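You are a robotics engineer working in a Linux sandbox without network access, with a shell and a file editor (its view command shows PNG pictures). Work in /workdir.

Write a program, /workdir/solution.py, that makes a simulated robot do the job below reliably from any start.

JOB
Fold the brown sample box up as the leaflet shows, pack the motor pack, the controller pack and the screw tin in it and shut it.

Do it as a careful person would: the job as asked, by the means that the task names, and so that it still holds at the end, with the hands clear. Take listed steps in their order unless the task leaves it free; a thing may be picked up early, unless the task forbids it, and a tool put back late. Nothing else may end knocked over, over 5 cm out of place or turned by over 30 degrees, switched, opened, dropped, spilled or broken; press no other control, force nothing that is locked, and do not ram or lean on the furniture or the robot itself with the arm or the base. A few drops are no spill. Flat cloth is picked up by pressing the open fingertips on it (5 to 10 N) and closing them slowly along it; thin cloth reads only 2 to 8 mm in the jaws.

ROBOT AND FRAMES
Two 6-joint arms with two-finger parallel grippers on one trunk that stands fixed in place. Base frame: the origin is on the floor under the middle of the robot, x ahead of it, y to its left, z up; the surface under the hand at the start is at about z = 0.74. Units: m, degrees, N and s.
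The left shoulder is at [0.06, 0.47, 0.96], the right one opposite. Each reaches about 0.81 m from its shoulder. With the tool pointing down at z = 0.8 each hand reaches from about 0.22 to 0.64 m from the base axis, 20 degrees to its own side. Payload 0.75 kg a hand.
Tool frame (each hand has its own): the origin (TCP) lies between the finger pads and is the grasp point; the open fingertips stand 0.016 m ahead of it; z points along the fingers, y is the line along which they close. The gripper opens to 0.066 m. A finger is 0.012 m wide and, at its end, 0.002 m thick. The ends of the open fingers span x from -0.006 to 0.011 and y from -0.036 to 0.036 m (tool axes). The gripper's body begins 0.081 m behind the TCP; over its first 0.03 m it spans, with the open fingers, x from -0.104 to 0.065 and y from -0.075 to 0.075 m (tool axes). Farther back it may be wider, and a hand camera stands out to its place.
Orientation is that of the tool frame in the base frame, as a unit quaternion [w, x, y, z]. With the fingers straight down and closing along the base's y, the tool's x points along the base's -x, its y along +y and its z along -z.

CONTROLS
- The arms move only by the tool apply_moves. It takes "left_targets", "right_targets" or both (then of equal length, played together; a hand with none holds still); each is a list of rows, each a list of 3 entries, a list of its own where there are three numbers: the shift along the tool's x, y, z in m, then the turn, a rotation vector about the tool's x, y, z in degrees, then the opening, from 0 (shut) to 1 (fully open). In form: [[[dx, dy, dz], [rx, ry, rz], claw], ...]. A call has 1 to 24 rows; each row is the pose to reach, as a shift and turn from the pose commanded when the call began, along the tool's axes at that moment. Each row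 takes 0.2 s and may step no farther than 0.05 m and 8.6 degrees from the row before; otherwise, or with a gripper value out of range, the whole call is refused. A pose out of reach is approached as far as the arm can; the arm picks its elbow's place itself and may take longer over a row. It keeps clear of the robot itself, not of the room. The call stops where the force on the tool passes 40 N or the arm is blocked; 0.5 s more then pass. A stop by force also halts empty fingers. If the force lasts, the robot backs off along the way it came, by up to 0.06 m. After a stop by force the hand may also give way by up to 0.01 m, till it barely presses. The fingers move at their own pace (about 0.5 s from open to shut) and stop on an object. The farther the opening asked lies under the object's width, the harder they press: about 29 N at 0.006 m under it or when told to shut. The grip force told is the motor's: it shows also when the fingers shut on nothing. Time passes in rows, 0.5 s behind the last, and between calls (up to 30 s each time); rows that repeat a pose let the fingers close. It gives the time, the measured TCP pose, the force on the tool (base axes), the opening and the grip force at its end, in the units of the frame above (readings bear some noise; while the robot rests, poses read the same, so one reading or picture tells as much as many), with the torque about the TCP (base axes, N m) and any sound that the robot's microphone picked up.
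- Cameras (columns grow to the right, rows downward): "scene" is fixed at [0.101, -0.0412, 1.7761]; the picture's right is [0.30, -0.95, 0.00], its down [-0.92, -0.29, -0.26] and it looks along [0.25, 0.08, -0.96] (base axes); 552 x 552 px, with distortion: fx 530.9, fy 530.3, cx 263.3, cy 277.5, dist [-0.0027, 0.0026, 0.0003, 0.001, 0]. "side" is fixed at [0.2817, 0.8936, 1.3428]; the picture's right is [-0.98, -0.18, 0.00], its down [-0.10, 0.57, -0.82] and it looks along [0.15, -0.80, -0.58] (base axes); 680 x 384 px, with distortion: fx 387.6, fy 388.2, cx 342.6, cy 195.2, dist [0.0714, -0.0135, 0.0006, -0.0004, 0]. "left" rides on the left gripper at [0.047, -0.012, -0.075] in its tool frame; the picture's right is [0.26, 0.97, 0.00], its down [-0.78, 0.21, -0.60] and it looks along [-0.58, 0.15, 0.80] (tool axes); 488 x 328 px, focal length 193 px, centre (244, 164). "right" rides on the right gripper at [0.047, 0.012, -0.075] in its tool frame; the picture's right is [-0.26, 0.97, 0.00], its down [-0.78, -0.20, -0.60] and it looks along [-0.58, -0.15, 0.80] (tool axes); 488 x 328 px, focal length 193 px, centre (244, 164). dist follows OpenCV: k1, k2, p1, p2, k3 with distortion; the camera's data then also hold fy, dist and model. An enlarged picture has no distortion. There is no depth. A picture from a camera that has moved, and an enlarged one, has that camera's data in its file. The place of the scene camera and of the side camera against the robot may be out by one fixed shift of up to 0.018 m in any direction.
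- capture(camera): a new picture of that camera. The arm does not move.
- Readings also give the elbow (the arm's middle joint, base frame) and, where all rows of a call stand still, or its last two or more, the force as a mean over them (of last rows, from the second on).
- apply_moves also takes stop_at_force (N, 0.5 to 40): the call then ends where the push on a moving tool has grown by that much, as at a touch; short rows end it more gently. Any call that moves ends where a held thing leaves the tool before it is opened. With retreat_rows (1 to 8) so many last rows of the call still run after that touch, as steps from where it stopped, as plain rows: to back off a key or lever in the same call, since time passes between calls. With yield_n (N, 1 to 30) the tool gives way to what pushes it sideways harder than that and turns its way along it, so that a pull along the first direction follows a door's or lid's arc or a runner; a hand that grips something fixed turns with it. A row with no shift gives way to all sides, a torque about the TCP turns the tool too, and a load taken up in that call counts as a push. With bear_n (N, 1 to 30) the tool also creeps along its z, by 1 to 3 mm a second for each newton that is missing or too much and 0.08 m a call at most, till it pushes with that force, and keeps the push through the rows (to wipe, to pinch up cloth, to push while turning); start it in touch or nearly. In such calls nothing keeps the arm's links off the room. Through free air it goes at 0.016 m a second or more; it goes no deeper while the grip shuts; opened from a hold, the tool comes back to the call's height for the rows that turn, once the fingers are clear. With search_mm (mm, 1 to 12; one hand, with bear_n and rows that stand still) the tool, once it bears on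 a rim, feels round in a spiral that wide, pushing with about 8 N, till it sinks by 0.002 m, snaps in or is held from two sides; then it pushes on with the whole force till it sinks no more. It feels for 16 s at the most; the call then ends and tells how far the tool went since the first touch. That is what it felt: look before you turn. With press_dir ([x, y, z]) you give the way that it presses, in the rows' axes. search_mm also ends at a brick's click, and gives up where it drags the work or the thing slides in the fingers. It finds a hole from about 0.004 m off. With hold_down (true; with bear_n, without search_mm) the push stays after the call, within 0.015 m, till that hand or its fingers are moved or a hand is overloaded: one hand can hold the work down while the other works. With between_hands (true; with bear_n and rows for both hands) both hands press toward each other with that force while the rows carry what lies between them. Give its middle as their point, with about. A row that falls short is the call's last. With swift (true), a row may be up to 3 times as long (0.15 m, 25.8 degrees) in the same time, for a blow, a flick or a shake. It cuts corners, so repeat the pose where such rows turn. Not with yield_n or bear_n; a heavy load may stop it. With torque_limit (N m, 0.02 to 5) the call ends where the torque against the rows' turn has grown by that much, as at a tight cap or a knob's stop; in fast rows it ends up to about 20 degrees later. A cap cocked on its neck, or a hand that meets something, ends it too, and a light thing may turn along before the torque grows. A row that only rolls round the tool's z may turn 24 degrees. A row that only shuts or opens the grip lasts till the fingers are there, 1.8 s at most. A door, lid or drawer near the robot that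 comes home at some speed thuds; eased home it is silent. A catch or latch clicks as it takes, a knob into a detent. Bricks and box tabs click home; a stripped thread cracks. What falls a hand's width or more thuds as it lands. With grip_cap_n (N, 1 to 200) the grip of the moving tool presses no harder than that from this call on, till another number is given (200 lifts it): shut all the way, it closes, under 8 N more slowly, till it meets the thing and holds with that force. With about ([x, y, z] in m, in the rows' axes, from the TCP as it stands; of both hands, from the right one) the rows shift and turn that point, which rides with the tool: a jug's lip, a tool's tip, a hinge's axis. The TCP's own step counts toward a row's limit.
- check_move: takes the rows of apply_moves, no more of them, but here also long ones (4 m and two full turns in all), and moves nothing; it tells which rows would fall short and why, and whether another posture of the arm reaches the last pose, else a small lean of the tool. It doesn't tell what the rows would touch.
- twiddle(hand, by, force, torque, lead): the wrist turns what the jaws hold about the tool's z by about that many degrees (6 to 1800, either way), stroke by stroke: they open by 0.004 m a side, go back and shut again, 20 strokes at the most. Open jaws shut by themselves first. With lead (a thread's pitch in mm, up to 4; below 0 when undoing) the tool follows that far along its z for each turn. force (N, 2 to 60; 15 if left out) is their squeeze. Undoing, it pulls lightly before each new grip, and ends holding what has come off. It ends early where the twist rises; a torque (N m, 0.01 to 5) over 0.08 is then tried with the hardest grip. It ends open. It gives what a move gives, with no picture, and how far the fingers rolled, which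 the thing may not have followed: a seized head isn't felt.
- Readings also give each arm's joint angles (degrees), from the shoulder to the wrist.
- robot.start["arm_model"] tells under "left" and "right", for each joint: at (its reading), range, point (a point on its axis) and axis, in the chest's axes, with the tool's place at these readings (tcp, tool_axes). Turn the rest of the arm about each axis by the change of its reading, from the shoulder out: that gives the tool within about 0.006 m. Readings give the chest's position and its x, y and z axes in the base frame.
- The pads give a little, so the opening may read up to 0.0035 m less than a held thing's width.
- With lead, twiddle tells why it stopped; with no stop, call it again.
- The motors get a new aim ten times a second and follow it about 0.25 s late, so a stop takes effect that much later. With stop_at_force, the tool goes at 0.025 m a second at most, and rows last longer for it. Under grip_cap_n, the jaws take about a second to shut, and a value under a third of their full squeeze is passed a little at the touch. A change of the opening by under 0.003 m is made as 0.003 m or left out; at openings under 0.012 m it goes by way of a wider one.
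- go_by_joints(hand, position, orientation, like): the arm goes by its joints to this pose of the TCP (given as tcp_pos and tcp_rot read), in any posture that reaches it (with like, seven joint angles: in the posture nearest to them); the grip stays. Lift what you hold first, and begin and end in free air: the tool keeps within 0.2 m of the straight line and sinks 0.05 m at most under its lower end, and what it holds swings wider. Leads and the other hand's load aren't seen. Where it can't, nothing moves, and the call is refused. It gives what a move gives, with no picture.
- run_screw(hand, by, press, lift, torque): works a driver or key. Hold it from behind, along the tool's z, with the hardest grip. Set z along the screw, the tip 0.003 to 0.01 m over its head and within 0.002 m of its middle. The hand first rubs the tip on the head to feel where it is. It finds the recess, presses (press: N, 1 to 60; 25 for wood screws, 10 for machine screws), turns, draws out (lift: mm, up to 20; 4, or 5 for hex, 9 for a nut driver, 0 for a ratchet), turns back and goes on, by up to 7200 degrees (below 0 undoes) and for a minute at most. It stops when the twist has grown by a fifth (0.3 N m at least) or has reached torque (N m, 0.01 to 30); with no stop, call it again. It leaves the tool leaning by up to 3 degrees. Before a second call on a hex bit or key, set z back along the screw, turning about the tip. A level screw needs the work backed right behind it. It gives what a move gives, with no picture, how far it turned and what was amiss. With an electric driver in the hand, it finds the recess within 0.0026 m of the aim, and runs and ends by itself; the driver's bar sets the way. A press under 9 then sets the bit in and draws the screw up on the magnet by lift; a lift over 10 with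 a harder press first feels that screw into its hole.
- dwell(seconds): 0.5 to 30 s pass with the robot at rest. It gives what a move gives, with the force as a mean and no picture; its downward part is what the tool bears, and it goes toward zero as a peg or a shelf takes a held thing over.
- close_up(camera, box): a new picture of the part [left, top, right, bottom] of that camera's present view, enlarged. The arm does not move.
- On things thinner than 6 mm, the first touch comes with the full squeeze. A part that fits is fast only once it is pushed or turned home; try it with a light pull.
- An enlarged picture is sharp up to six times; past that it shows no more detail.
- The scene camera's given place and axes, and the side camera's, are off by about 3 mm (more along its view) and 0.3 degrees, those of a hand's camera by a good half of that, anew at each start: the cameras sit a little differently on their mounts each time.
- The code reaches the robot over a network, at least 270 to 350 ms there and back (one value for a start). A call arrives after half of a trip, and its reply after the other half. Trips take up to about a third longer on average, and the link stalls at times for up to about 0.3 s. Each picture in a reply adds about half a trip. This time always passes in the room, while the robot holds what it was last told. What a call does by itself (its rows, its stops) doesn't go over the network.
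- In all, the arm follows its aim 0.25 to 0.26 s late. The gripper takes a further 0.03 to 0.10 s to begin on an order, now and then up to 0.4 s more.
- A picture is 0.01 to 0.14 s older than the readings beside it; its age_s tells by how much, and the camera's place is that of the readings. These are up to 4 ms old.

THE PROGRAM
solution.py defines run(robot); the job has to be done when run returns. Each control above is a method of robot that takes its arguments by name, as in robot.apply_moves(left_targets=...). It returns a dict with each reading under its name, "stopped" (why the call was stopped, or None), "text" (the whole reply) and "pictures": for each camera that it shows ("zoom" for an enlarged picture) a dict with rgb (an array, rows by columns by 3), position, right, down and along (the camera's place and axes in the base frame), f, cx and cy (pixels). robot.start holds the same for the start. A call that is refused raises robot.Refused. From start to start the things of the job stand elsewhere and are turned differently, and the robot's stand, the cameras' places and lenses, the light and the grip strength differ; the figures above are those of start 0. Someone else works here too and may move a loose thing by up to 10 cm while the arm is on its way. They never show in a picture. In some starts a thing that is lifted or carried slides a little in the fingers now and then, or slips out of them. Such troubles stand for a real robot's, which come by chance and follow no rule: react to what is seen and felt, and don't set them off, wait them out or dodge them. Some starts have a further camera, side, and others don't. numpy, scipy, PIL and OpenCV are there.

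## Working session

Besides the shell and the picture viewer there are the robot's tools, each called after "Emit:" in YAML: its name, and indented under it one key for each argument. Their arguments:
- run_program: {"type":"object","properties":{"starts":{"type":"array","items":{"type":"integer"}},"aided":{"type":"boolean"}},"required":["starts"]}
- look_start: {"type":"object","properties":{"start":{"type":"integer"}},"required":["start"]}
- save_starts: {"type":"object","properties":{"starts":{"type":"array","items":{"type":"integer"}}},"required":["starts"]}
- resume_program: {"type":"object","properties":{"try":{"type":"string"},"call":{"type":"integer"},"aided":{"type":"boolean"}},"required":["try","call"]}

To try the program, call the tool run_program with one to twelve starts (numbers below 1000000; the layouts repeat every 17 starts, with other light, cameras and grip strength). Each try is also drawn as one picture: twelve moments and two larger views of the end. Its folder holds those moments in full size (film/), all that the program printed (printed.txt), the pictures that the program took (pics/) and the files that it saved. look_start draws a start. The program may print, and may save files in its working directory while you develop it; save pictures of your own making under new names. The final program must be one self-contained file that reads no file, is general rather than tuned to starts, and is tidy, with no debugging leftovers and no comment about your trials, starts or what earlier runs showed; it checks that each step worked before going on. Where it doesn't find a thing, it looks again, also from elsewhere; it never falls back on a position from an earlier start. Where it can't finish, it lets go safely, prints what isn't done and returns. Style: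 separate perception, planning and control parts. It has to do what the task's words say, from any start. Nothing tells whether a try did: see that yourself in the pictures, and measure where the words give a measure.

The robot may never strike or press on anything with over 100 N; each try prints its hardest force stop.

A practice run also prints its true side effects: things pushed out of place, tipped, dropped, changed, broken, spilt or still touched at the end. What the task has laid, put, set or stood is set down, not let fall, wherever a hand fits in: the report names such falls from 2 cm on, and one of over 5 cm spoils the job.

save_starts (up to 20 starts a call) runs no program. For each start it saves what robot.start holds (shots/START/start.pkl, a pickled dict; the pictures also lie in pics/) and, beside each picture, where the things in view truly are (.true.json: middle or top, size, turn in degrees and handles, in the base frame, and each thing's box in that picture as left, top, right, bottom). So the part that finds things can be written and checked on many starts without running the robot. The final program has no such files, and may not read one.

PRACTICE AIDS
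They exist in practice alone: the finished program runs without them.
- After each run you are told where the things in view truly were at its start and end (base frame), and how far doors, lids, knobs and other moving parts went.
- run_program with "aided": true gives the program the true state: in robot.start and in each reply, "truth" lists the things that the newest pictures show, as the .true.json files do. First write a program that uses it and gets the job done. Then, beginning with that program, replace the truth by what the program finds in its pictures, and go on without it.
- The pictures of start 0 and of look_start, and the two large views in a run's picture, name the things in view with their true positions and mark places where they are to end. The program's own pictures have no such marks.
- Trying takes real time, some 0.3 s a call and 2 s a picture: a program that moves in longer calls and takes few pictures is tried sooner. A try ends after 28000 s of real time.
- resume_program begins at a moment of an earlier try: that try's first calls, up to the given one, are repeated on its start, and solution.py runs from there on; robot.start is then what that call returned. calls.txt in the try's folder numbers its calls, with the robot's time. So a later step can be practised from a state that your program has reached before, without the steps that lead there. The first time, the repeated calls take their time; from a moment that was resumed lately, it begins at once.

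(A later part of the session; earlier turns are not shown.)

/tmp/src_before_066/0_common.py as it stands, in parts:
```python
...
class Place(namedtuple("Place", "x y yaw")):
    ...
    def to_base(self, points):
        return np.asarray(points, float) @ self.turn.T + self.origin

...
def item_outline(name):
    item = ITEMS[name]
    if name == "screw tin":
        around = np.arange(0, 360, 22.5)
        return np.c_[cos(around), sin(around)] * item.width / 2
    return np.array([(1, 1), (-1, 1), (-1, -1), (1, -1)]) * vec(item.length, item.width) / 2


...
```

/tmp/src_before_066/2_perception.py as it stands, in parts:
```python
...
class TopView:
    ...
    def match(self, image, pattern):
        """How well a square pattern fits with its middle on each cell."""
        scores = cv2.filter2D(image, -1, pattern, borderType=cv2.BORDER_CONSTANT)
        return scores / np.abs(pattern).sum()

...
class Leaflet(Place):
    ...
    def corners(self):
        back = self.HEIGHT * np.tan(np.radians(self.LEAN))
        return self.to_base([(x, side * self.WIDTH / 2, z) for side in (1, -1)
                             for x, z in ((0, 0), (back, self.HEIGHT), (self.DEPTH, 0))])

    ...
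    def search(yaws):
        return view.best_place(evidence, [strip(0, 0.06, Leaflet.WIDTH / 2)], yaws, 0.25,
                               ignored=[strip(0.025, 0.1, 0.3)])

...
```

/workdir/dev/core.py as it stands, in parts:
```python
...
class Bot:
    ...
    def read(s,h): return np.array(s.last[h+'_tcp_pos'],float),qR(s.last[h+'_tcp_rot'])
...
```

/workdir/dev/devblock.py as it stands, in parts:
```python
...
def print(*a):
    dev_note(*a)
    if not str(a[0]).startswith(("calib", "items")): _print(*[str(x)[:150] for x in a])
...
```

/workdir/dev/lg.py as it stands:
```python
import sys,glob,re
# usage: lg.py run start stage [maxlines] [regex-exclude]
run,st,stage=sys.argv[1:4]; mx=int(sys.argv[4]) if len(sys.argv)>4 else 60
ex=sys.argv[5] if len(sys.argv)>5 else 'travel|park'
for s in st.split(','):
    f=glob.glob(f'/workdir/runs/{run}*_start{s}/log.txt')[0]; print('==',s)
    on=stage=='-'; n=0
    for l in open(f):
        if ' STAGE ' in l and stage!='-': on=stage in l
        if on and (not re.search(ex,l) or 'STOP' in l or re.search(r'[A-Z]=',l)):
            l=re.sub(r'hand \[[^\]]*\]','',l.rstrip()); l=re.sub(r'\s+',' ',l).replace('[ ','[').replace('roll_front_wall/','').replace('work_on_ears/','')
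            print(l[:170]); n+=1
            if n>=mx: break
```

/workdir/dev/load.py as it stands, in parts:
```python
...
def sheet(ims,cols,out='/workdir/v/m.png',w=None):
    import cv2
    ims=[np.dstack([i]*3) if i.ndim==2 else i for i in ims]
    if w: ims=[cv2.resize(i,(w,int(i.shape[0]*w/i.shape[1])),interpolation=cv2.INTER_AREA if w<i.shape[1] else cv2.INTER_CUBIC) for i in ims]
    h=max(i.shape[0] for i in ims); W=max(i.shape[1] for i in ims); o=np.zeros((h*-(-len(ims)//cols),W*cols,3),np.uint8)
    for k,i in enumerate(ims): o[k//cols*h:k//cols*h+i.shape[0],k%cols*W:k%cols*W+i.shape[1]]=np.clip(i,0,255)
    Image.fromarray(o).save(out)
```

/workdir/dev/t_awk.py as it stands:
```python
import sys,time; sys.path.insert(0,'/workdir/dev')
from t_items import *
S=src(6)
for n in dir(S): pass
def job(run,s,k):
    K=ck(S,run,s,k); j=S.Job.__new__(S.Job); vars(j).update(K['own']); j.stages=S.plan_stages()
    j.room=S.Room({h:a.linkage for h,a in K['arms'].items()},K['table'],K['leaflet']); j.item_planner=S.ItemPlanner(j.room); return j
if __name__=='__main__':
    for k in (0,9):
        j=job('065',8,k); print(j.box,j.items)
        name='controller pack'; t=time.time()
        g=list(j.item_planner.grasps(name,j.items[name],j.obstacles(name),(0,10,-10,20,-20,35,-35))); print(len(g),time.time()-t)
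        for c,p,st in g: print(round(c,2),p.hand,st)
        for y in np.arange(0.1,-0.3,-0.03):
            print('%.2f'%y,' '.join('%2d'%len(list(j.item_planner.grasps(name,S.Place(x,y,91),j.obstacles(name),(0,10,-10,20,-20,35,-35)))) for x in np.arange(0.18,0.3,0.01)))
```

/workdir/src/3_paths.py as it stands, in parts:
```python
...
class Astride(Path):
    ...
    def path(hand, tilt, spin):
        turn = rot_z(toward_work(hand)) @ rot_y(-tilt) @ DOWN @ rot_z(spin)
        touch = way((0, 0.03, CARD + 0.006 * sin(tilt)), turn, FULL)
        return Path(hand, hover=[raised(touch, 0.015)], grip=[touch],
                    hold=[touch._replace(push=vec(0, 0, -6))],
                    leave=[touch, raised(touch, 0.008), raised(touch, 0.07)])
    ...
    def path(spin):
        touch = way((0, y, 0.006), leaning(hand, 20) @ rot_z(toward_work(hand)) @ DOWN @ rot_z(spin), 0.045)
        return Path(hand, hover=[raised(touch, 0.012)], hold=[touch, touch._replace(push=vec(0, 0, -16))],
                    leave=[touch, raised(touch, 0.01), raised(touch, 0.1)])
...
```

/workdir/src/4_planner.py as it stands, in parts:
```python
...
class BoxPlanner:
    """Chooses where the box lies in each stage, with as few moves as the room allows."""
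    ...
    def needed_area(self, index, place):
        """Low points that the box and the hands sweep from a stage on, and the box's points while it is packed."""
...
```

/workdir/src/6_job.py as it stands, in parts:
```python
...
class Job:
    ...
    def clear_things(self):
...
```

```bash
cd /workdir; grep -E "STAGE|ITEMS|reach|carried|laid|check |attempt" runs/066_start25/log.txt | cut -c1-220 | head -40; echo; grep -E "STAGE (far|near) side|ITEMS|reach|carried|laid|check |attempt" runs/066_start21/log.txt | cut -c1-220 | head -50
```

```text
36 ITEMS [('scr', array([ 0.559, -0.001,  0.   ]), array([4., 1.])), ('con', array([  0.209,  -0.045, -86.5  ]), array([3., 0.])), ('mot', array([ 0.35 , -0.057,  4.   ]), array([3., 0.]))]
36 STAGE far side clock 74.4 real 94 cpu 7
39 reach motor pack 0.8416 [ 0.0005 -0.001   0.    ]
43 carried motor pack 0.0508 True 0.0508
46 laid motor pack 0.8503 [ 0.001  -0.0065  0.    ]
50 reach controller pack 0.7285 [ 0.001  0.    -1.5  ]
57 ITEMS [('scr', array([ 0.559, -0.001,  0.   ]), array([4., 1.])), ('con', array([  0.335,  -0.118, -88.5  ]), array([ 2., -0.])), ('mot', array([ 0.596, -0.276,  4.   ]), array([ 1., -3.]))]
60 reach controller pack 0.7853 [0.001  0.0005 1.5   ]
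64 carried controller pack 0.0368 True 0.0368
67 laid controller pack 0.7329 [-0.001 -0.001  1.   ]
70 reach controller pack 0.6646 [ 0.    -0.001  0.   ]
76 ITEMS [('scr', array([ 0.559, -0.001,  0.   ]), array([4., 1.])), ('con', array([  0.309,  -0.252, -86.5  ]), array([ 3., -1.])), ('mot', array([ 0.596, -0.276,  4.   ]), array([ 1., -3.]))]
79 reach controller pack 0.7626 [-0.001   0.0005 -1.    ]
83 carried controller pack 0.0367 True 0.0367
86 laid controller pack 0.744 [-0.0025 -0.001   1.    ]
89 reach controller pack 0.6682 [-0.0005 -0.0005 -1.    ]
95 ITEMS [('scr', array([ 0.559, -0.001,  0.   ]), array([4., 1.])), ('con', array([  0.31 ,  -0.253, -85.   ]), array([ 4., -0.])), ('mot', array([ 0.596, -0.276,  4.   ]), array([ 1., -3.]))]
98 reach controller pack 0.7538 [-0.001  0.     0.   ]
102 carried controller pack 0.0368 True 0.0368
105 laid controller pack 0.7431 [-0.001  -0.0005  0.    ]
108 reach controller pack 0.6687 [-0.0005  0.      0.    ]
114 ITEMS [('scr', array([ 0.559, -0.001,  0.   ]), array([4., 1.])), ('con', array([  0.309,  -0.255, -84.   ]), array([4., 0.])), ('mot', array([ 0.596, -0.276,  4.   ]), array([ 1., -3.]))]
117 reach controller pack 0.7737 [-0.001  0.    -1.   ]
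121 carried controller pack 0.0367 True 0.0367
124 laid controller pack 0.7251 [-0.003  -0.0015  0.    ]
127 reach controller pack 0.6634 [-0.001  -0.0005  1.    ]
133 ITEMS [('scr', array([ 0.559, -0.001,  0.   ]), array([4., 1.])), ('con', array([  0.308,  -0.255, -84.   ]), array([ 3., -0.])), ('mot', array([ 0.596, -0.276,  4.   ]), array([ 1., -3.]))]
136 reach controller pack 0.7494 [-0.001  0.    -1.   ]
140 carried controller pack 0.0368 True 0.0368
143 laid controller pack 0.697 [-0.0025 -0.002   1.    ]
146 reach controller pack 0.708 [-0.0005  0.      0.    ]
152 ITEMS [('scr', array([ 0.559, -0.001,  0.   ]), array([4., 1.])), ('con', array([  0.31 ,  -0.253, -82.5  ]), array([ 4., -0.])), ('mot', array([ 0.596, -0.276,  4.   ]), array([ 1., -3.]))]
152 far side, attempt 1: the things cannot be got out of the way
184 STAGE near side clock 411.0 real 562 cpu 18
185 check screw tin 0.8688
189 reach controller pack 0.7785 [-0.001  0.    -1.5  ]
193 carried controller pack 0.0368 True 0.0368
196 laid controller pack 0.6945 [-0.0035 -0.002   0.    ]
199 reach controller pack 0.6725 [ 0.     -0.0005  1.    ]
205 ITEMS [('scr', array([ 0.559, -0.001,  0.   ]), array([4., 1.])), ('con', array([  0.309,  -0.255, -83.5  ]), array([ 4., -0.])), ('mot', array([ 0.596, -0.276,  4.   ]), array([ 1., -3.]))]

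36 ITEMS [('mot', array([  0.497,  -0.019, -12.5  ]), array([8., 3.])), ('scr', array([0.525, 0.093, 0.   ]), array([6., 4.])), ('con', array([ 0.281, -0.027, 42.5  ]), array([7., 1.]))]
36 STAGE far side clock 75.0 real 89 cpu 8
39 reach controller pack 0.8636 [ 0.0015 -0.0005  0.    ]
43 carried controller pack 0.0367 True 0.0367
46 laid controller pack 0.8784 [-0.0005 -0.0005  1.    ]
49 reach motor pack 0.9082 [ 0.0005 -0.001   0.    ]
53 carried motor pack 0.0507 True 0.0507
56 laid motor pack 0.9065 [ 0.0045 -0.004   0.    ]
60 reach screw tin 0.7773 [ 0.001  -0.0025  0.    ]
65 carried screw tin 0.0408 True 0.0408
68 laid screw tin 0.8004 [-0.0005 -0.0005  0.    ]
74 reach screw tin 0.8062 [-0.0005  0.0025  0.    ]
81 ITEMS [('mot', array([  0.57 ,  -0.094, -12.5  ]), array([9., 2.])), ('scr', array([ 0.325, -0.083,  0.   ]), array([9., 1.])), ('con', array([ 0.58, -0.21, 43.5 ]), array([10.,  2.]))]
84 reach screw tin 0.6438 [-0.0015  0.      0.    ]
88 carried screw tin 0.0408 True 0.0408
91 laid screw tin 0.6635 [ 0.0025 -0.003   0.    ]
95 reach screw tin 0.7465 [-0.0005  0.001   0.    ]
102 ITEMS [('mot', array([  0.57 ,  -0.094, -12.5  ]), array([9., 2.])), ('scr', array([ 0.326, -0.085,  0.   ]), array([9., 2.])), ('con', array([ 0.58, -0.21, 43.5 ]), array([10.,  2.]))]
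105 reach screw tin 0.6473 [-0.0015 -0.0005  0.    ]
109 carried screw tin 0.0411 True 0.0411
112 laid screw tin 0.6321 [ 0.003 -0.003  0.   ]
116 reach screw tin 0.7822 [-0.0035  0.0035  0.    ]
123 ITEMS [('mot', array([  0.57 ,  -0.094, -12.5  ]), array([9., 2.])), ('scr', array([ 0.326, -0.085,  0.   ]), array([9., 2.])), ('con', array([ 0.58, -0.21, 43.5 ]), array([10.,  2.]))]
126 reach screw tin 0.6928 [-0.0015 -0.001   0.    ]
130 carried screw tin 0.0408 True 0.0408
133 laid screw tin 0.687 [0.    0.003 0.   ]
138 reach screw tin 0.9329 [-0.001  -0.0005  0.    ]
144 ITEMS [('mot', array([  0.57 ,  -0.094, -12.5  ]), array([9., 2.])), ('scr', array([ 0.321, -0.03 ,  0.   ]), array([8., 2.])), ('con', array([ 0.58, -0.21, 43.5 ]), array([10.,  2.]))]
147 reach screw tin 0.6286 [ 0.004 -0.003  0.   ]
151 carried screw tin 0.0408 True 0.0408
154 laid screw tin 0.6288 [-0.0025 -0.005   0.    ]
159 reach screw tin 0.9106 [-0.0025  0.0035  0.    ]
165 ITEMS [('mot', array([  0.57 ,  -0.094, -12.5  ]), array([9., 2.])), ('scr', array([ 0.31, -0.01,  0.  ]), array([8., 1.])), ('con', array([ 0.58, -0.21, 43.5 ]), array([10.,  2.]))]
165 far side, attempt 1: the things cannot be got out of the way
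207 STAGE near side clock 482.0 real 623 cpu 17
208 check motor pack 0.8441
208 check screw tin 0.9476
212 reach screw tin 0.8418 [ 0.001 -0.001  0.   ]
217 carried screw tin 0.0408 True 0.0408
220 laid screw tin 0.8883 [ 0.003 -0.007  0.   ]
291 check motor pack 0.8421
499 check motor pack 0.8455
502 reach motor pack 0.9145 [-0.0005  0.      0.    ]
506 carried motor pack 0.0507 True 0.0507
509 laid motor pack 0.7898 [-0.0105 -0.0045  0.    ]
512 reach controller pack 0.8155 [-0.0015  0.0015 -1.    ]
516 carried controller pack 0.0367 True 0.0367
519 laid controller pack 0.7657 [-0.0015 -0.004   1.    ]
523 reach screw tin 0.887 [0.     0.0005 0.    ]
528 carried screw tin 0.0411 True 0.0411
```

```bash
cd /workdir; python3 dev/lg.py 066 19,24 "front wall" 62 "travel" | cut -c1-200
```

```text
== 19
206 STAGE front wall clock 436.2 real 712 cpu 15
212 LOOK [0.395 -0.061 0.495] vs true [6.5 0.8] -0.5 tilt 0 345/351 []
213 lift/stand r lag [-2 1 -2] F [0 1 2] op 64.7/0
214 lift/stand r lag [-2 1 0] F [2 1 20] op 64.7/0
215 lift/stand r lag [-2 1 0] F [0 1 25] op 65.0/1
216 fold_up/lift r lag [-2 -1 0] F [2 -2 24] op 61.8/6
217 fold_up/lift r lag [-3 -2 -1] F [-6 -12 28] op 56.3/8 WT=15 IW=18
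218 fold_up/lift r lag [-3 -2 -1] F [-6 -12 28] op 53.6/5 WT=11 IW=41
219 lift/release r lag [-1 0 0] F [3 3 6] op 66.1/0 WT=0 IW=17
220 lift/release r lag [-3 0 -2] F [-1 0 -4] op 66.1/0
221 LOOK [0.397 -0.059 0.108] vs true [5.8 1.5] 0.1 tilt 0 235/236 [('inner wall', 16, 17.2)]
222 withdraw r lag [-1 1 0] F [0 -1 -2] op 66.1/0
226 LOOK [0.397 -0.059 0.114] vs true [5.7 1. ] 0.1 tilt 0 313/323 []
227 pinch/grip l lag [-2 -1 -1] F [-3 4 2] op 12.2/0
228 pinch/shut l lag [0 0 0] F [-2 3 1] op 2.0/27 NS=90
229 hold l lag [0 -1 0] F [-1 2 17] op 2.0/27
234 LOOK [0.397 -0.06 -0.039] vs true [6.3 0.7] -0.0 tilt 0 339/352 []
235 lift r lag [1 -5 -1] F [-1 -2 -3] op 0.0/26 FW=41 WT=10 IW=33 NFE=85
236 lift r lag [1 -4 0] F [-4 -2 1] op 59.7/0 FW=84 WT=7 IW=29 FS=71 FFE=87 NFE=89
237 over r lag [7 -2 6] F [7 0 0] op 48.1/2 FW=90 WT=22 IW=54 FS=89 FFE=90
238 down r lag [6 2 9] F [4 2 3] op 34.5/0 FW=85 IW=114
239 round r lag [4 0 3] F [0 0 5] op 31.9/2 FW=87 WT=17 IW=124
240 round r lag [3 -4 -1] F [-3 -5 5] op 22.9/4 FW=90 IW=135
241 close r lag [4 -4 1] F [-2 -4 0] op 15.4/12 WT=36 IW=130
242 pinch_double_wall/sink r lag [-2 -3 0] F [-6 -7 9] op 25.5/0 WT=30
243 pinch_double_wall/pinch r lag [-2 2 -1] F [4 5 -1] op 18.3/25 WT=38
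244 pinch_double_wall/shut r lag [-1 -1 -1] F [3 4 -4] op 8.4/33 WT=58 IW=122
244 TRUE [('wall top', 57.6, 0), ('inner wall', 121.7, 0)] tilt 1
245 leave l lag [0 0 -1] F [0 0 -2] op 29.9/0
248 seat_tabs/touch l lag [-2 -2 1] F [-1 4 1] op 0.0/23
249 seat_tabs/press l lag [-2 -1 -1] F [-1 1 27] op 0.0/23 WT=60 IW=120
250 seat_tabs/shut r lag [-1 -2 1] F [3 2 -5] op 9.0/9
250 TRUE [('wall top', 60.8, 0), ('inner wall', 118.7, 0)] tilt 1
251 seat_tabs/shut r lag [-1 -2 0] F [3 2 -6] op 9.0/7 WT=62 IW=118
251 TRUE [('wall top', 61.7, 0), ('inner wall', 117.9, 0)] tilt 1
252 seat_tabs/shut r lag [-1 -2 0] F [3 2 -5] op 9.3/4 WT=68 IW=112
252 TRUE [('wall top', 68.5, 0), ('inner wall', 111.5, 0)] tilt 1
253 seat_tabs/shut r lag [-1 -2 0] F [3 2 -5] op 9.3/4 WT=73 IW=107
253 TRUE [('wall top', 72.8, 0), ('inner wall', 107.4, 0)] tilt 1
254 seat_tabs/shut r lag [-1 -2 0] F [3 2 -5] op 9.3/3 WT=76 IW=104
254 TRUE [('wall top', 76.2, 0), ('inner wall', 104.1, 0)] tilt 1
255 seat_tabs/touch l lag [0 -3 1] F [-1 -1 -2] op 0.0/23 WT=73 IW=107
256 pinch_double_wall/sink r lag [-3 -1 0] F [-6 -6 10] op 25.5/1 WT=57 IW=103 FS=88 NS=88
257 pinch_double_wall/pinch r lag [-3 0 -1] F [2 2 0] op 8.4/21 WT=62 IW=118
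258 pinch_double_wall/shut r lag [0 -1 0] F [4 4 -2] op 8.4/21
258 TRUE [('wall top', 60.9, 0), ('inner wall', 118.6, 0)] tilt 0
259 seat_tabs/touch l lag [1 -4 5] F [0 -1 -2] op 0.0/24
260 seat_tabs/press l lag [0 -2 0] F [0 -2 26] op 0.0/24
261 seat_tabs/shut r lag [0 -2 0] F [5 3 -6] op 8.4/22
261 TRUE [('wall top', 62.3, 0), ('inner wall', 117.4, 0)] tilt 1
262 seat_tabs/shut r lag [0 -2 0] F [3 3 -6] op 8.4/22
262 TRUE [('wall top', 62.8, 0), ('inner wall', 116.9, 0)] tilt 1
263 seat_tabs/shut r lag [0 -2 0] F [4 2 -6] op 8.4/21 WT=63
263 TRUE [('wall top', 63.2, 0), ('inner wall', 116.5, 0)] tilt 1
264 seat_tabs/shut r lag [0 -3 0] F [3 3 -7] op 8.4/22 IW=116
264 TRUE [('wall top', 63.5, 0), ('inner wall', 116.2, 0)] tilt 1
265 seat_tabs/shut r lag [0 -3 0] F [3 3 -6] op 8.4/22
265 TRUE [('wall top', 63.8, 0), ('inner wall', 116.0, 0)] tilt 1
266 seat_tabs/touch l lag [0 -2 2] F [0 -2 -2] op 0.0/23
267 pinch_double_wall/sink r lag [-2 -2 0] F [-6 -5 9] op 25.8/0 WT=56 IW=104
268 pinch_double_wall/pinch r lag [-2 1 -1] F [5 6 0] op 8.4/21 WT=61 IW=118
269 pinch_double_wall/shut r lag [0 0 0] F [4 4 -3] op 8.4/22
== 24
199 STAGE front wall clock 434.1 real 709 cpu 14
205 LOOK [0.395 -0.06 0.893] vs true [5.5 0.8] -0.1 tilt 0 357/373 []
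206 lift/stand r lag [1 1 1] F [1 1 0] op 65.5/0
207 lift/stand r lag [0 0 -1] F [1 0 20] op 65.8/1
208 lift/stand r lag [0 -1 -1] F [-1 0 29] op 66.0/0
209 fold_up/lift r lag [0 -1 -1] F [-3 -4 27] op 61.5/9
210 fold_up/lift r lag [-2 -3 -1] F [-9 -12 31] op 57.3/7 WT=15 IW=18
211 fold_up/lift r lag [-2 -2 -1] F [-8 -12 30] op 54.0/8 WT=9 IW=45
212 lift/release r lag [1 0 -1] F [3 3 6] op 65.8/0 WT=0 IW=20
213 lift/release r lag [-1 -1 -4] F [1 1 -3] op 65.5/0
214 LOOK [0.397 -0.058 0.996] vs true [5.6 1. ] -0.0 tilt 0 256/294 [('inner wall', 16, 19.6)]
215 withdraw r lag [2 1 -2] F [-1 0 -3] op 65.5/0
219 LOOK [0.397 -0.058 0.954] vs true [5.5 0.9] -0.0 tilt 0 320/349 []
220 pinch/grip l lag [0 -1 0] F [-2 4 1] op 12.3/0
221 pinch/shut l lag [2 0 0] F [-2 3 1] op 2.0/33 NS=90
222 hold l lag [2 -1 0] F [2 -2 14] op 1.8/32
227 LOOK [0.398 -0.059 0.974] vs true [5.7 0.9] -0.0 tilt 0 355/366 []
228 lift r lag [2 -3 -2] F [-1 -3 -3] op 0.0/25 FW=39 WT=10 IW=38 NFE=85
229 lift r lag [2 0 1] F [-4 -2 2] op 60.2/0 FW=82 WT=8 IW=34 FS=71 FFE=87 NFE=89
230 over r lag [7 1 5] F [7 0 0] op 48.0/2 FW=90 WT=14 IW=64 FS=89 FFE=90
231 down r lag [5 4 7] F [2 3 2] op 35.0/1 FW=86 IW=121
232 round r lag [4 2 5] F [-1 0 7] op 32.5/7 WT=6 IW=127
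233 round r lag [4 -3 0] F [0 0 1] op 23.2/4 FW=90 WT=12 IW=138 STOP stopped in row 1 (right hand): the held thing left the tool; the commanded pose is now the measured o
234 round l lag [0 1 -1] F [3 -4 7] op 2.0/33 | r lag [2 -2 0] F [3 2 1] op 23.2/3
235 close r lag [3 -3 0] F [-3 -4 2] op 15.8/16 WT=33 IW=131
236 pinch_double_wall/sink r lag [0 1 -1] F [-1 -2 9] op 27.2/9 WT=23
237 pinch_double_wall/pinch r lag [-2 2 -1] F [4 5 -1] op 19.0/33 WT=34
238 pinch_double_wall/shut r lag [-2 -1 -3] F [3 4 -4] op 8.3/33 WT=58 IW=122
238 TRUE [('wall top', 57.7, 0), ('inner wall', 121.7, 0)] tilt 0
239 leave l lag [-1 1 -4] F [0 0 -3] op 29.7/0
242 seat_tabs/touch l lag [0 2 -2] F [-2 5 0] op 0.0/23
243 seat_tabs/press l lag [-1 1 1] F [-1 -2 24] op 0.0/24 WT=59 IW=120
244 seat_tabs/shut r lag [0 -4 -2] F [0 0 -6] op 9.0/8
244 TRUE [('wall top', 60.8, 0), ('inner wall', 118.7, 0)] tilt 1
245 seat_tabs/shut r lag [0 -4 -2] F [1 1 -6] op 9.0/7 WT=63 IW=117
245 TRUE [('wall top', 63.0, 0), ('inner wall', 116.7, 0)] tilt 1
246 seat_tabs/shut r lag [0 -4 -2] F [1 2 -5] op 9.2/4 WT=73 IW=107
246 TRUE [('wall top', 73.2, 0), ('inner wall', 107.0, 0)] tilt 0
247 seat_tabs/shut r lag [0 -4 -2] F [2 2 -5] op 9.2/4 WT=80 IW=101 heard: click, click
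247 TRUE [('wall top', 79.5, 0), ('inner wall', 100.9, 0)] tilt 0
248 seat_tabs/leave r lag [1 -3 -2] F [0 0 -2] op 26.2/0
249 seat_tabs/leave l lag [0 -1 3] F [1 0 -3] op 0.0/24
251 LOOK [0.393 -0.061 0.37 ] vs true [5.5 1. ] 0.4 tilt 0 216/226 [('front wall', 90, 89.5)]
```

```bash
cd /workdir; cat > dev/seat.py <<'E'
import sys,glob,re
for d in sorted(sum([glob.glob(f'/workdir/runs/{r}*_start*') for r in sys.argv[1].split(',')],[])):
    out=[]; on=False; L=open(d+'/log.txt').read().splitlines(); wt=None
    for i,l in enumerate(L):
        if ' STAGE ' in l: on='front wall' in l
        if not on: continue
        if 'attempt' in l: break
        m=re.match(r'\d+ (pinch_double_wall/shut|seat_tabs/shut|seat_tabs/press) \w lag \[(.*?)\] F \[(.*?)\] op ([\d.]+)/(\d+)',l)
        if m:
            if 'press' in m[1]: out.append('P'+m[3].split()[2]+'('+','.join(m[2].split())+')'); continue
            t=re.search(r"wall top', ([\d.]+)",L[i+1]); out.append(('|' if 'pinch' in m[1] else '')+f"{float(t[1]) if t else 0:.0f}/{m[4]}/{m[5]}"+('*' if 'click' in l else ''))
    e=re.search(r'END.*?WT=(\d+)','\n'.join(L)); print(d.split('/')[-1].replace('_start',' '),*out[:9],'END',e and e[1])
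E
python3 dev/seat.py 063,064,065,066
```

```text
063 0 |72/8.5/15 P21(-1,2,-1) 80/8.5/15* END 90
063 1 |52/32.6/22 |44/29.4/25 |45/29.4/22 P17(-4,14,-25) 44/29.6/8 44/29.6/6 44/29.8/3 44/29.8/3 44/29.8/3 END 25
063 10 |70/8.5/27 P24(0,1,-1) 82/9.0/8* END 91
063 11 |71/8.6/19 P25(-3,3,-4) 77/8.6/19 80/8.6/19* END 90
063 2 END 16
063 3 |71/8.5/16 P24(-3,3,-2) END 92
063 4 |71/8.6/20 P24(-1,2,-3) 80/8.6/20* END 88
063 5 |72/8.6/15 P23(-1,-2,0) 80/8.6/15* END 91
063 6 |71/8.6/17 P25(-1,1,-2) END 90
063 7 END 12
063 8 |71/8.5/20 P25(1,2,0) 79/8.5/21 80/8.5/21* END 92
063 9 END 16
064 0 |72/8.9/13 P28(0,3,-1) END 93
064 1 |71/8.5/19 P25(-2,-1,0) 80/8.7/19* END 92
064 12 |72/8.7/16 P22(-1,3,-4) END 93
064 13 |71/8.7/17 P21(0,1,-1) 80/8.7/17* END 90
064 14 |58/8.3/30 P25(-2,2,-1) 62/8.9/7 66/9.0/7 79/9.2/4 79/9.2/4* END 77
064 15 |58/8.4/30 P29(-1,1,0) 65/9.0/8 76/9.0/7 81/9.3/4* END 81
064 16 |71/8.6/22 P21(1,0,-2) 78/9.0/8 81/9.0/5* END 81
064 3 |71/8.5/18 P24(-2,2,-1) 86/9.0/7* END 95
064 4 |71/8.6/21 P25(-2,3,-3) 84/8.9/8* END 93
064 6 |72/8.6/12 P26(0,2,-4) END 92
064 7 END 27
064 9 |70/8.4/24 P22(-1,2,-4) 73/8.4/24 75/8.4/24 76/8.4/23 77/8.4/24 78/8.4/24 |79/8.4/22 P23(-2,2,-4) END 90
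065 1 |72/8.5/19 P25(-1,-1,1) 81/8.5/20* END None
065 10 |71/8.5/27 P24(-1,-1,-1) 72/9.0/8 81/9.0/6* END 95
065 11 |71/8.6/18 P23(-3,2,-4) 77/8.6/17 80/8.6/17 80/8.6/18* END 91
065 12 |72/8.4/14 P24(-1,3,-3) END 92
065 13 |71/8.7/18 P23(-2,1,-1) 80/8.7/18* END None
065 16 |71/8.8/16 P23(0,0,-1) 81/8.8/16* END 92
065 2 |72/8.6/22 P26(-1,0,1) 77/8.6/22 80/8.6/22* END 93
065 3 |71/8.5/21 P26(-1,1,-1) 86/9.0/7* END 90
065 4 |71/8.6/22 P23(-4,2,-3) 85/8.9/8* END 92
065 5 |57/8.5/24 P25(0,0,0) 61/8.8/8 64/9.0/5 78/9.4/3 79/9.2/4* END 77
065 8 |71/8.3/24 P27(0,0,-1) 84/9.0/9* END 92
065 9 |71/8.7/17 P23(-1,3,-4) 76/8.7/16 80/8.7/17 80/8.7/17* END 93
066 17 |71/8.6/21 P24(-2,1,0) 85/9.0/8* END 92
066 18 |71/8.6/18 P23(0,0,0) 76/8.6/19 79/8.6/19 80/8.6/19* END 92
066 19 |58/8.4/33 P27(-2,-1,-1) 61/9.0/9 62/9.0/7 68/9.3/4 73/9.3/4 76/9.3/3 |61/8.4/21 P26(0,-2,0) END 24
066 20 |71/8.4/22 P27(0,2,-1) 82/9.0/7* END 92
066 21 |72/8.5/20 P26(-1,0,-3) 80/8.8/8* END 92
066 22 |70/8.4/24 P26(0,2,-1) 74/8.4/24 76/8.5/24 78/8.4/24 80/8.4/24 80/8.4/24* END 91
066 23 |71/8.4/20 P25(-1,1,-3) 80/8.4/21* END 92
066 24 |58/8.3/33 P24(-1,1,1) 61/9.0/8 63/9.0/7 73/9.2/4 80/9.2/4* END 76
066 25 END None
066 27 |71/8.6/21 P23(-2,3,-1) 76/8.6/22 78/8.6/22 80/8.6/22* END 91
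066 28 |70/8.4/24 P23(-2,2,-2) 75/8.4/24 77/8.4/24 79/8.4/24 80/8.4/24* END 92
066 31 |72/8.4/22 P27(-1,1,-2) 79/8.4/22 80/8.4/22* END 90
```

```bash
cd /workdir; for r in 066_start17 066_start22 066_start27 065_start5 064_start14 064_start15 064_start16; do echo "== $r"; awk '/STAGE front wall/{f=1} /STAGE near wing/{f=0} f' runs/$r/log.txt | grep -E "WT=|IW=" | grep -v TRUE | sed -E 's/ +/ /g; s/\[ /[/g; s/lag \[[^]]*\] //g; s/F \[[^]]*\] //g; s/(FFE|NFE|FS|NS|FBE|NBE)=[0-9]+ ?//g; s/STOP.*//; s/^[0-9]+ //; s/(fold_up|pinch_double_wall|seat_tabs)\///' | tr '\n' ';' | cut -c1-900; echo; done
```

```text
== 066_start17
lift r op 53.8/6 WT=16 IW=15;lift r op 52.3/6 IW=33;lift/release r op 65.1/0 WT=2 IW=11;roll_front_wall/lift r op 0.0/18 FW=43 WT=14 IW=26 ;roll_front_wall/lift r op 60.5/0 FW=87 WT=10 IW=22 ;roll_front_wall/over r op 46.8/1 FW=90 WT=42 IW=31 ;roll_front_wall/down r op 35.1/1 FW=87 WT=91 IW=34;roll_front_wall/round r op 32.4/1 WT=97 IW=37;roll_front_wall/round r op 19.9/13 FW=89 WT=95 IW=65 ;roll_front_wall/round l op 2.0/24 | r op 25.4/3 IW=55;roll_front_wall/close r op 19.5/23 IW=64;sink r op 29.3/14 IW=60;pinch r op 17.5/20 WT=75 IW=95;shut r op 8.6/21 WT=71 IW=109;press l op 0.0/18 WT=74 IW=106;shut r op 9.0/8 WT=85 IW=95 heard: click, click;leave r op 25.7/0 FW=90 WT=94 IW=86;

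== 066_start22
lift r op 56.9/5 WT=17 IW=16;lift r op 55.0/4 IW=31;lift/release r op 64.6/1 WT=3 IW=11;roll_front_wall/lift r op 0.0/23 FW=43 WT=14 IW=25 ;roll_front_wall/lift r op 60.3/1 FW=87 WT=11 IW=21 ;roll_front_wall/over r op 47.3/2 FW=90 WT=44 IW=31 ;roll_front_wall/down r op 35.5/1 FW=85 WT=86 IW=37;roll_front_wall/round r op 32.9/1 FW=88 WT=94 IW=45;roll_front_wall/round r op 24.9/4 WT=97 IW=54;roll_front_wall/close r op 19.8/26 IW=62;pinch r op 13.0/13 FW=90 WT=70 IW=105;shut r op 8.4/24 IW=110;shut r op 8.4/24 WT=74 IW=106;shut r op 8.5/24 WT=76 IW=104;shut r op 8.4/24 WT=78 IW=102;shut r op 8.4/24 WT=80 IW=101;leave r op 26.4/0 WT=92 IW=87;

== 066_start27
lift r op 53.8/9 WT=16 IW=15;lift r op 52.6/5 IW=30;lift/release r op 65.5/0 WT=2 IW=10;roll_front_wall/lift r op 0.0/26 FW=41 WT=14 IW=23 ;roll_front_wall/lift r op 60.0/1 FW=87 WT=11 IW=20 ;roll_front_wall/over r op 46.4/1 FW=90 WT=48 IW=26 ;roll_front_wall/down r op 37.6/1 FW=87 WT=91 IW=33;roll_front_wall/round r op 32.7/1 WT=97 IW=38;roll_front_wall/round r op 25.1/4 FW=88 IW=51;roll_front_wall/close r op 19.2/20 IW=62;sink r op 25.3/3 WT=90 IW=71;pinch r op 8.6/21 WT=71 IW=109;shut r op 8.6/22 WT=76 IW=105;shut r op 8.6/22 WT=78 IW=102;shut r op 8.6/22 WT=80 IW=100 heard: click, click;leave r op 26.4/0 FW=90 WT=92 IW=87;

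== 065_start5
lift r op 55.4/7 WT=15 IW=18;lift r op 53.3/7 WT=13 IW=37;lift/release r op 65.9/0 WT=1 IW=15;roll_front_wall/lift r op 0.0/21 FW=39 WT=13 IW=32 ;roll_front_wall/lift r op 60.1/1 FW=85 WT=9 IW=26 ;roll_front_wall/over r op 47.0/2 FW=90 WT=23 IW=51 ;roll_front_wall/down r op 34.7/0 FW=84 IW=110;roll_front_wall/round r op 32.4/1 FW=87 WT=19 IW=121;roll_front_wall/round r op 23.8/3 FW=89 IW=131 ;roll_front_wall/close r op 16.4/10 WT=32;sink r op 25.6/0 WT=27;pinch r op 19.6/26 WT=32;shut r op 8.5/24 WT=57 IW=122;press l op 0.0/19 WT=59 IW=120;shut r op 9.0/5 WT=64 IW=116;shut r op 9.4/3 WT=78 IW=102;leave r op 26.3/0 WT=80 IW=100;

== 064_start14
lift r op 56.8/6 WT=16 IW=18;lift r op 54.2/8 WT=14 IW=38;lift/release r op 65.0/0 WT=2 IW=15;roll_front_wall/lift r op 1.8/0 FW=50 WT=13 IW=31 ;roll_front_wall/lift r op 60.2/0 FW=84 WT=10 IW=27 ;roll_front_wall/over r op 47.4/2 FW=90 WT=22 IW=50 ;roll_front_wall/down r op 36.4/0 FW=87 IW=112 ;roll_front_wall/round r op 32.4/1 FW=89 WT=19 IW=127 ;roll_front_wall/round r op 23.4/3 IW=133;roll_front_wall/close r op 15.5/11 WT=36 IW=129;sink r op 24.4/2 WT=28;pinch r op 18.4/28 WT=37;shut r op 8.3/30 FW=91 WT=58 IW=122;press l op 0.0/23 WT=59 IW=120;shut r op 8.9/7 WT=62 IW=118;shut r op 9.0/7 WT=66 IW=114;shut r op 9.2/4 WT=79 IW=102;leave r op 26.2/0 IW=99;

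== 064_start15
lift r op 55.5/6 WT=15 IW=18;lift r op 53.6/6 IW=35;lift/release r op 66.0/0 WT=1 IW=12;roll_front_wall/lift r op 1.9/0 FW=47 WT=16 IW=30 ;roll_front_wall/lift r op 60.5/0 FW=82 WT=12 IW=25 ;roll_front_wall/over r op 48.0/0 FW=90 WT=27 IW=43 ;roll_front_wall/down r op 34.4/1 FW=86 WT=30 IW=104 ;roll_front_wall/round r op 32.5/1 WT=26 IW=119 ;roll_front_wall/round r op 22.9/3 FW=89 IW=126;roll_front_wall/close r op 15.5/7 WT=36 IW=129;sink r op 26.4/0 WT=29 IW=127;pinch r op 17.7/28 WT=40;shut r op 8.4/30 WT=58 IW=122;press l op 0.0/23 WT=60 IW=120;shut r op 9.0/8 WT=65 IW=114;shut r op 9.0/7 WT=76 IW=104;shut r op 9.3/4 WT=81 IW=99 heard: click, click;leave r op 26.4/0 WT=83 IW=97;

== 064_start16
lift r op 53.2/6 WT=16 IW=17;lift r op 51.7/7 IW=35;lift/release r op 66.0/0 WT=2 IW=13;roll_front_wall/lift r op 0.0/17 FW=40 WT=13 IW=29 ;roll_front_wall/lift r op 60.1/0 FW=85 WT=9 IW=23 ;roll_front_wall/over r op 46.9/2 FW=90 WT=36 IW=36 ;roll_front_wall/down r op 36.5/1 FW=86 WT=85 IW=39;roll_front_wall/round r op 32.3/1 FW=88 WT=97;roll_front_wall/round r op 25.3/3 IW=51 ;roll_front_wall/close r op 19.1/22 IW=62;pinch r op 15.2/13 WT=72 IW=101;shut r op 8.6/22 FW=90 IW=109;shut r op 9.0/8 WT=78 IW=102;shut r op 9.0/5 WT=81 IW=100 heard: click, click;leave r op 26.2/0 IW=98;
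```

```bash
cd /workdir; cat > dev/t_clear.py <<'E'
from t_awk import *
import glob,cv2
S.dev_note=lambda *a:None; S.dev_stand=lambda *a:None
def load(s):
    r=[r for r in ('066','065','064','063') if glob.glob(f'/workdir/runs/{r}_start{s}/check0.pkl')][0]
    j=job(r,s,0); j.box_planner=S.BoxPlanner(j.room,j.stages); j.log=[]
    def mv(kind):
        def f(name,t,*a):
            j.items[name]=t.steps[-1]._replace(yaw=j.items[name].yaw+t.steps[-1].yaw-t.steps[0].yaw); j.log.append(f"{kind}{t.path.hand[0]} {name[:3]} {t.steps[-1].x:.2f},{t.steps[-1].y:.2f}"); return True
        return f
    j.carry,j.slide=mv('C'),mv('N'); j.check_items=lambda:None
    return j
def draw(j):
    area=j.box_planner.needed_area(0,j.box)[0]; im=np.full((420,300,3),255,np.uint8); P=lambda p:(int((p[0]-.15)*500),int((.35-p[1])*500))
    for p in area: cv2.circle(im,P(p),3,(220,180,140),-1)
    for p in j.item_planner.spots: cv2.circle(im,P(p),1,(0,160,0),-1)
    for n,p in j.items.items(): cv2.polylines(im,[np.array([P(q) for q in p.to_base(np.c_[S.item_outline(n),np.zeros(len(S.item_outline(n)))])])],True,(255,0,0),2)
    cv2.polylines(im,[np.array([P(q) for q in j.room.leaflet.corners()])],True,(0,0,255),2)
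    return im
if __name__=='__main__':
    ims=[]
    for s in map(int,sys.argv[1].split(',')):
        j=load(s)
        try: j.clear_things(); r='ok'
        except S.Trouble as t: r=str(t)
        print(s,r,*j.log,sep=' | ',flush=True); ims.append(draw(j))
    sheet(ims,min(6,len(ims)))
E
cd dev; python3 t_clear.py 21,25,4,31,22,16
```

```text
21 | the things cannot be got out of the way | Cr con 0.58,-0.21 | Cr mot 0.57,-0.09 | Cl scr 0.25,-0.06 | Nl scr 0.33,-0.03 | Cr scr 0.25,-0.06 | Nl scr 0.33,-0.03 | Cr scr 0.25,-0.06 | Nl scr 0.33,-0.03 | Cr scr 0.25,-0.06 | Nl scr 0.33,-0.03 | Cr scr 0.25,-0.06 | Nl scr 0.33,-0.03
25 | the things cannot be got out of the way | Cr mot 0.60,-0.27 | Nr con 0.34,-0.12 | Cr con 0.27,-0.27 | Nr con 0.31,-0.25 | Cr con 0.27,-0.27 | Nr con 0.31,-0.25 | Cr con 0.27,-0.27 | Nr con 0.31,-0.25 | Cr con 0.27,-0.27 | Nr con 0.31,-0.25 | Cr con 0.27,-0.27 | Nr con 0.31,-0.25
4 | the things cannot be got out of the way | Cr con 0.58,-0.21 | Cr mot 0.57,-0.09 | Cl scr 0.25,-0.06 | Nl scr 0.33,-0.03 | Cr scr 0.25,-0.06 | Nl scr 0.33,-0.03 | Cr scr 0.25,-0.06 | Nl scr 0.33,-0.03 | Cr scr 0.25,-0.06 | Nl scr 0.33,-0.03 | Cr scr 0.25,-0.06 | Nl scr 0.33,-0.03
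31 | ok | Cr mot 0.48,-0.30 | Cr scr 0.57,-0.21 | Cr con 0.28,-0.28
22 | ok | Cr con 0.49,-0.31 | Cr mot 0.58,-0.24 | Cr scr 0.30,-0.28
16 | ok | Cr con 0.57,-0.27 | Cr scr 0.55,-0.16 | Cr mot 0.30,-0.27
```

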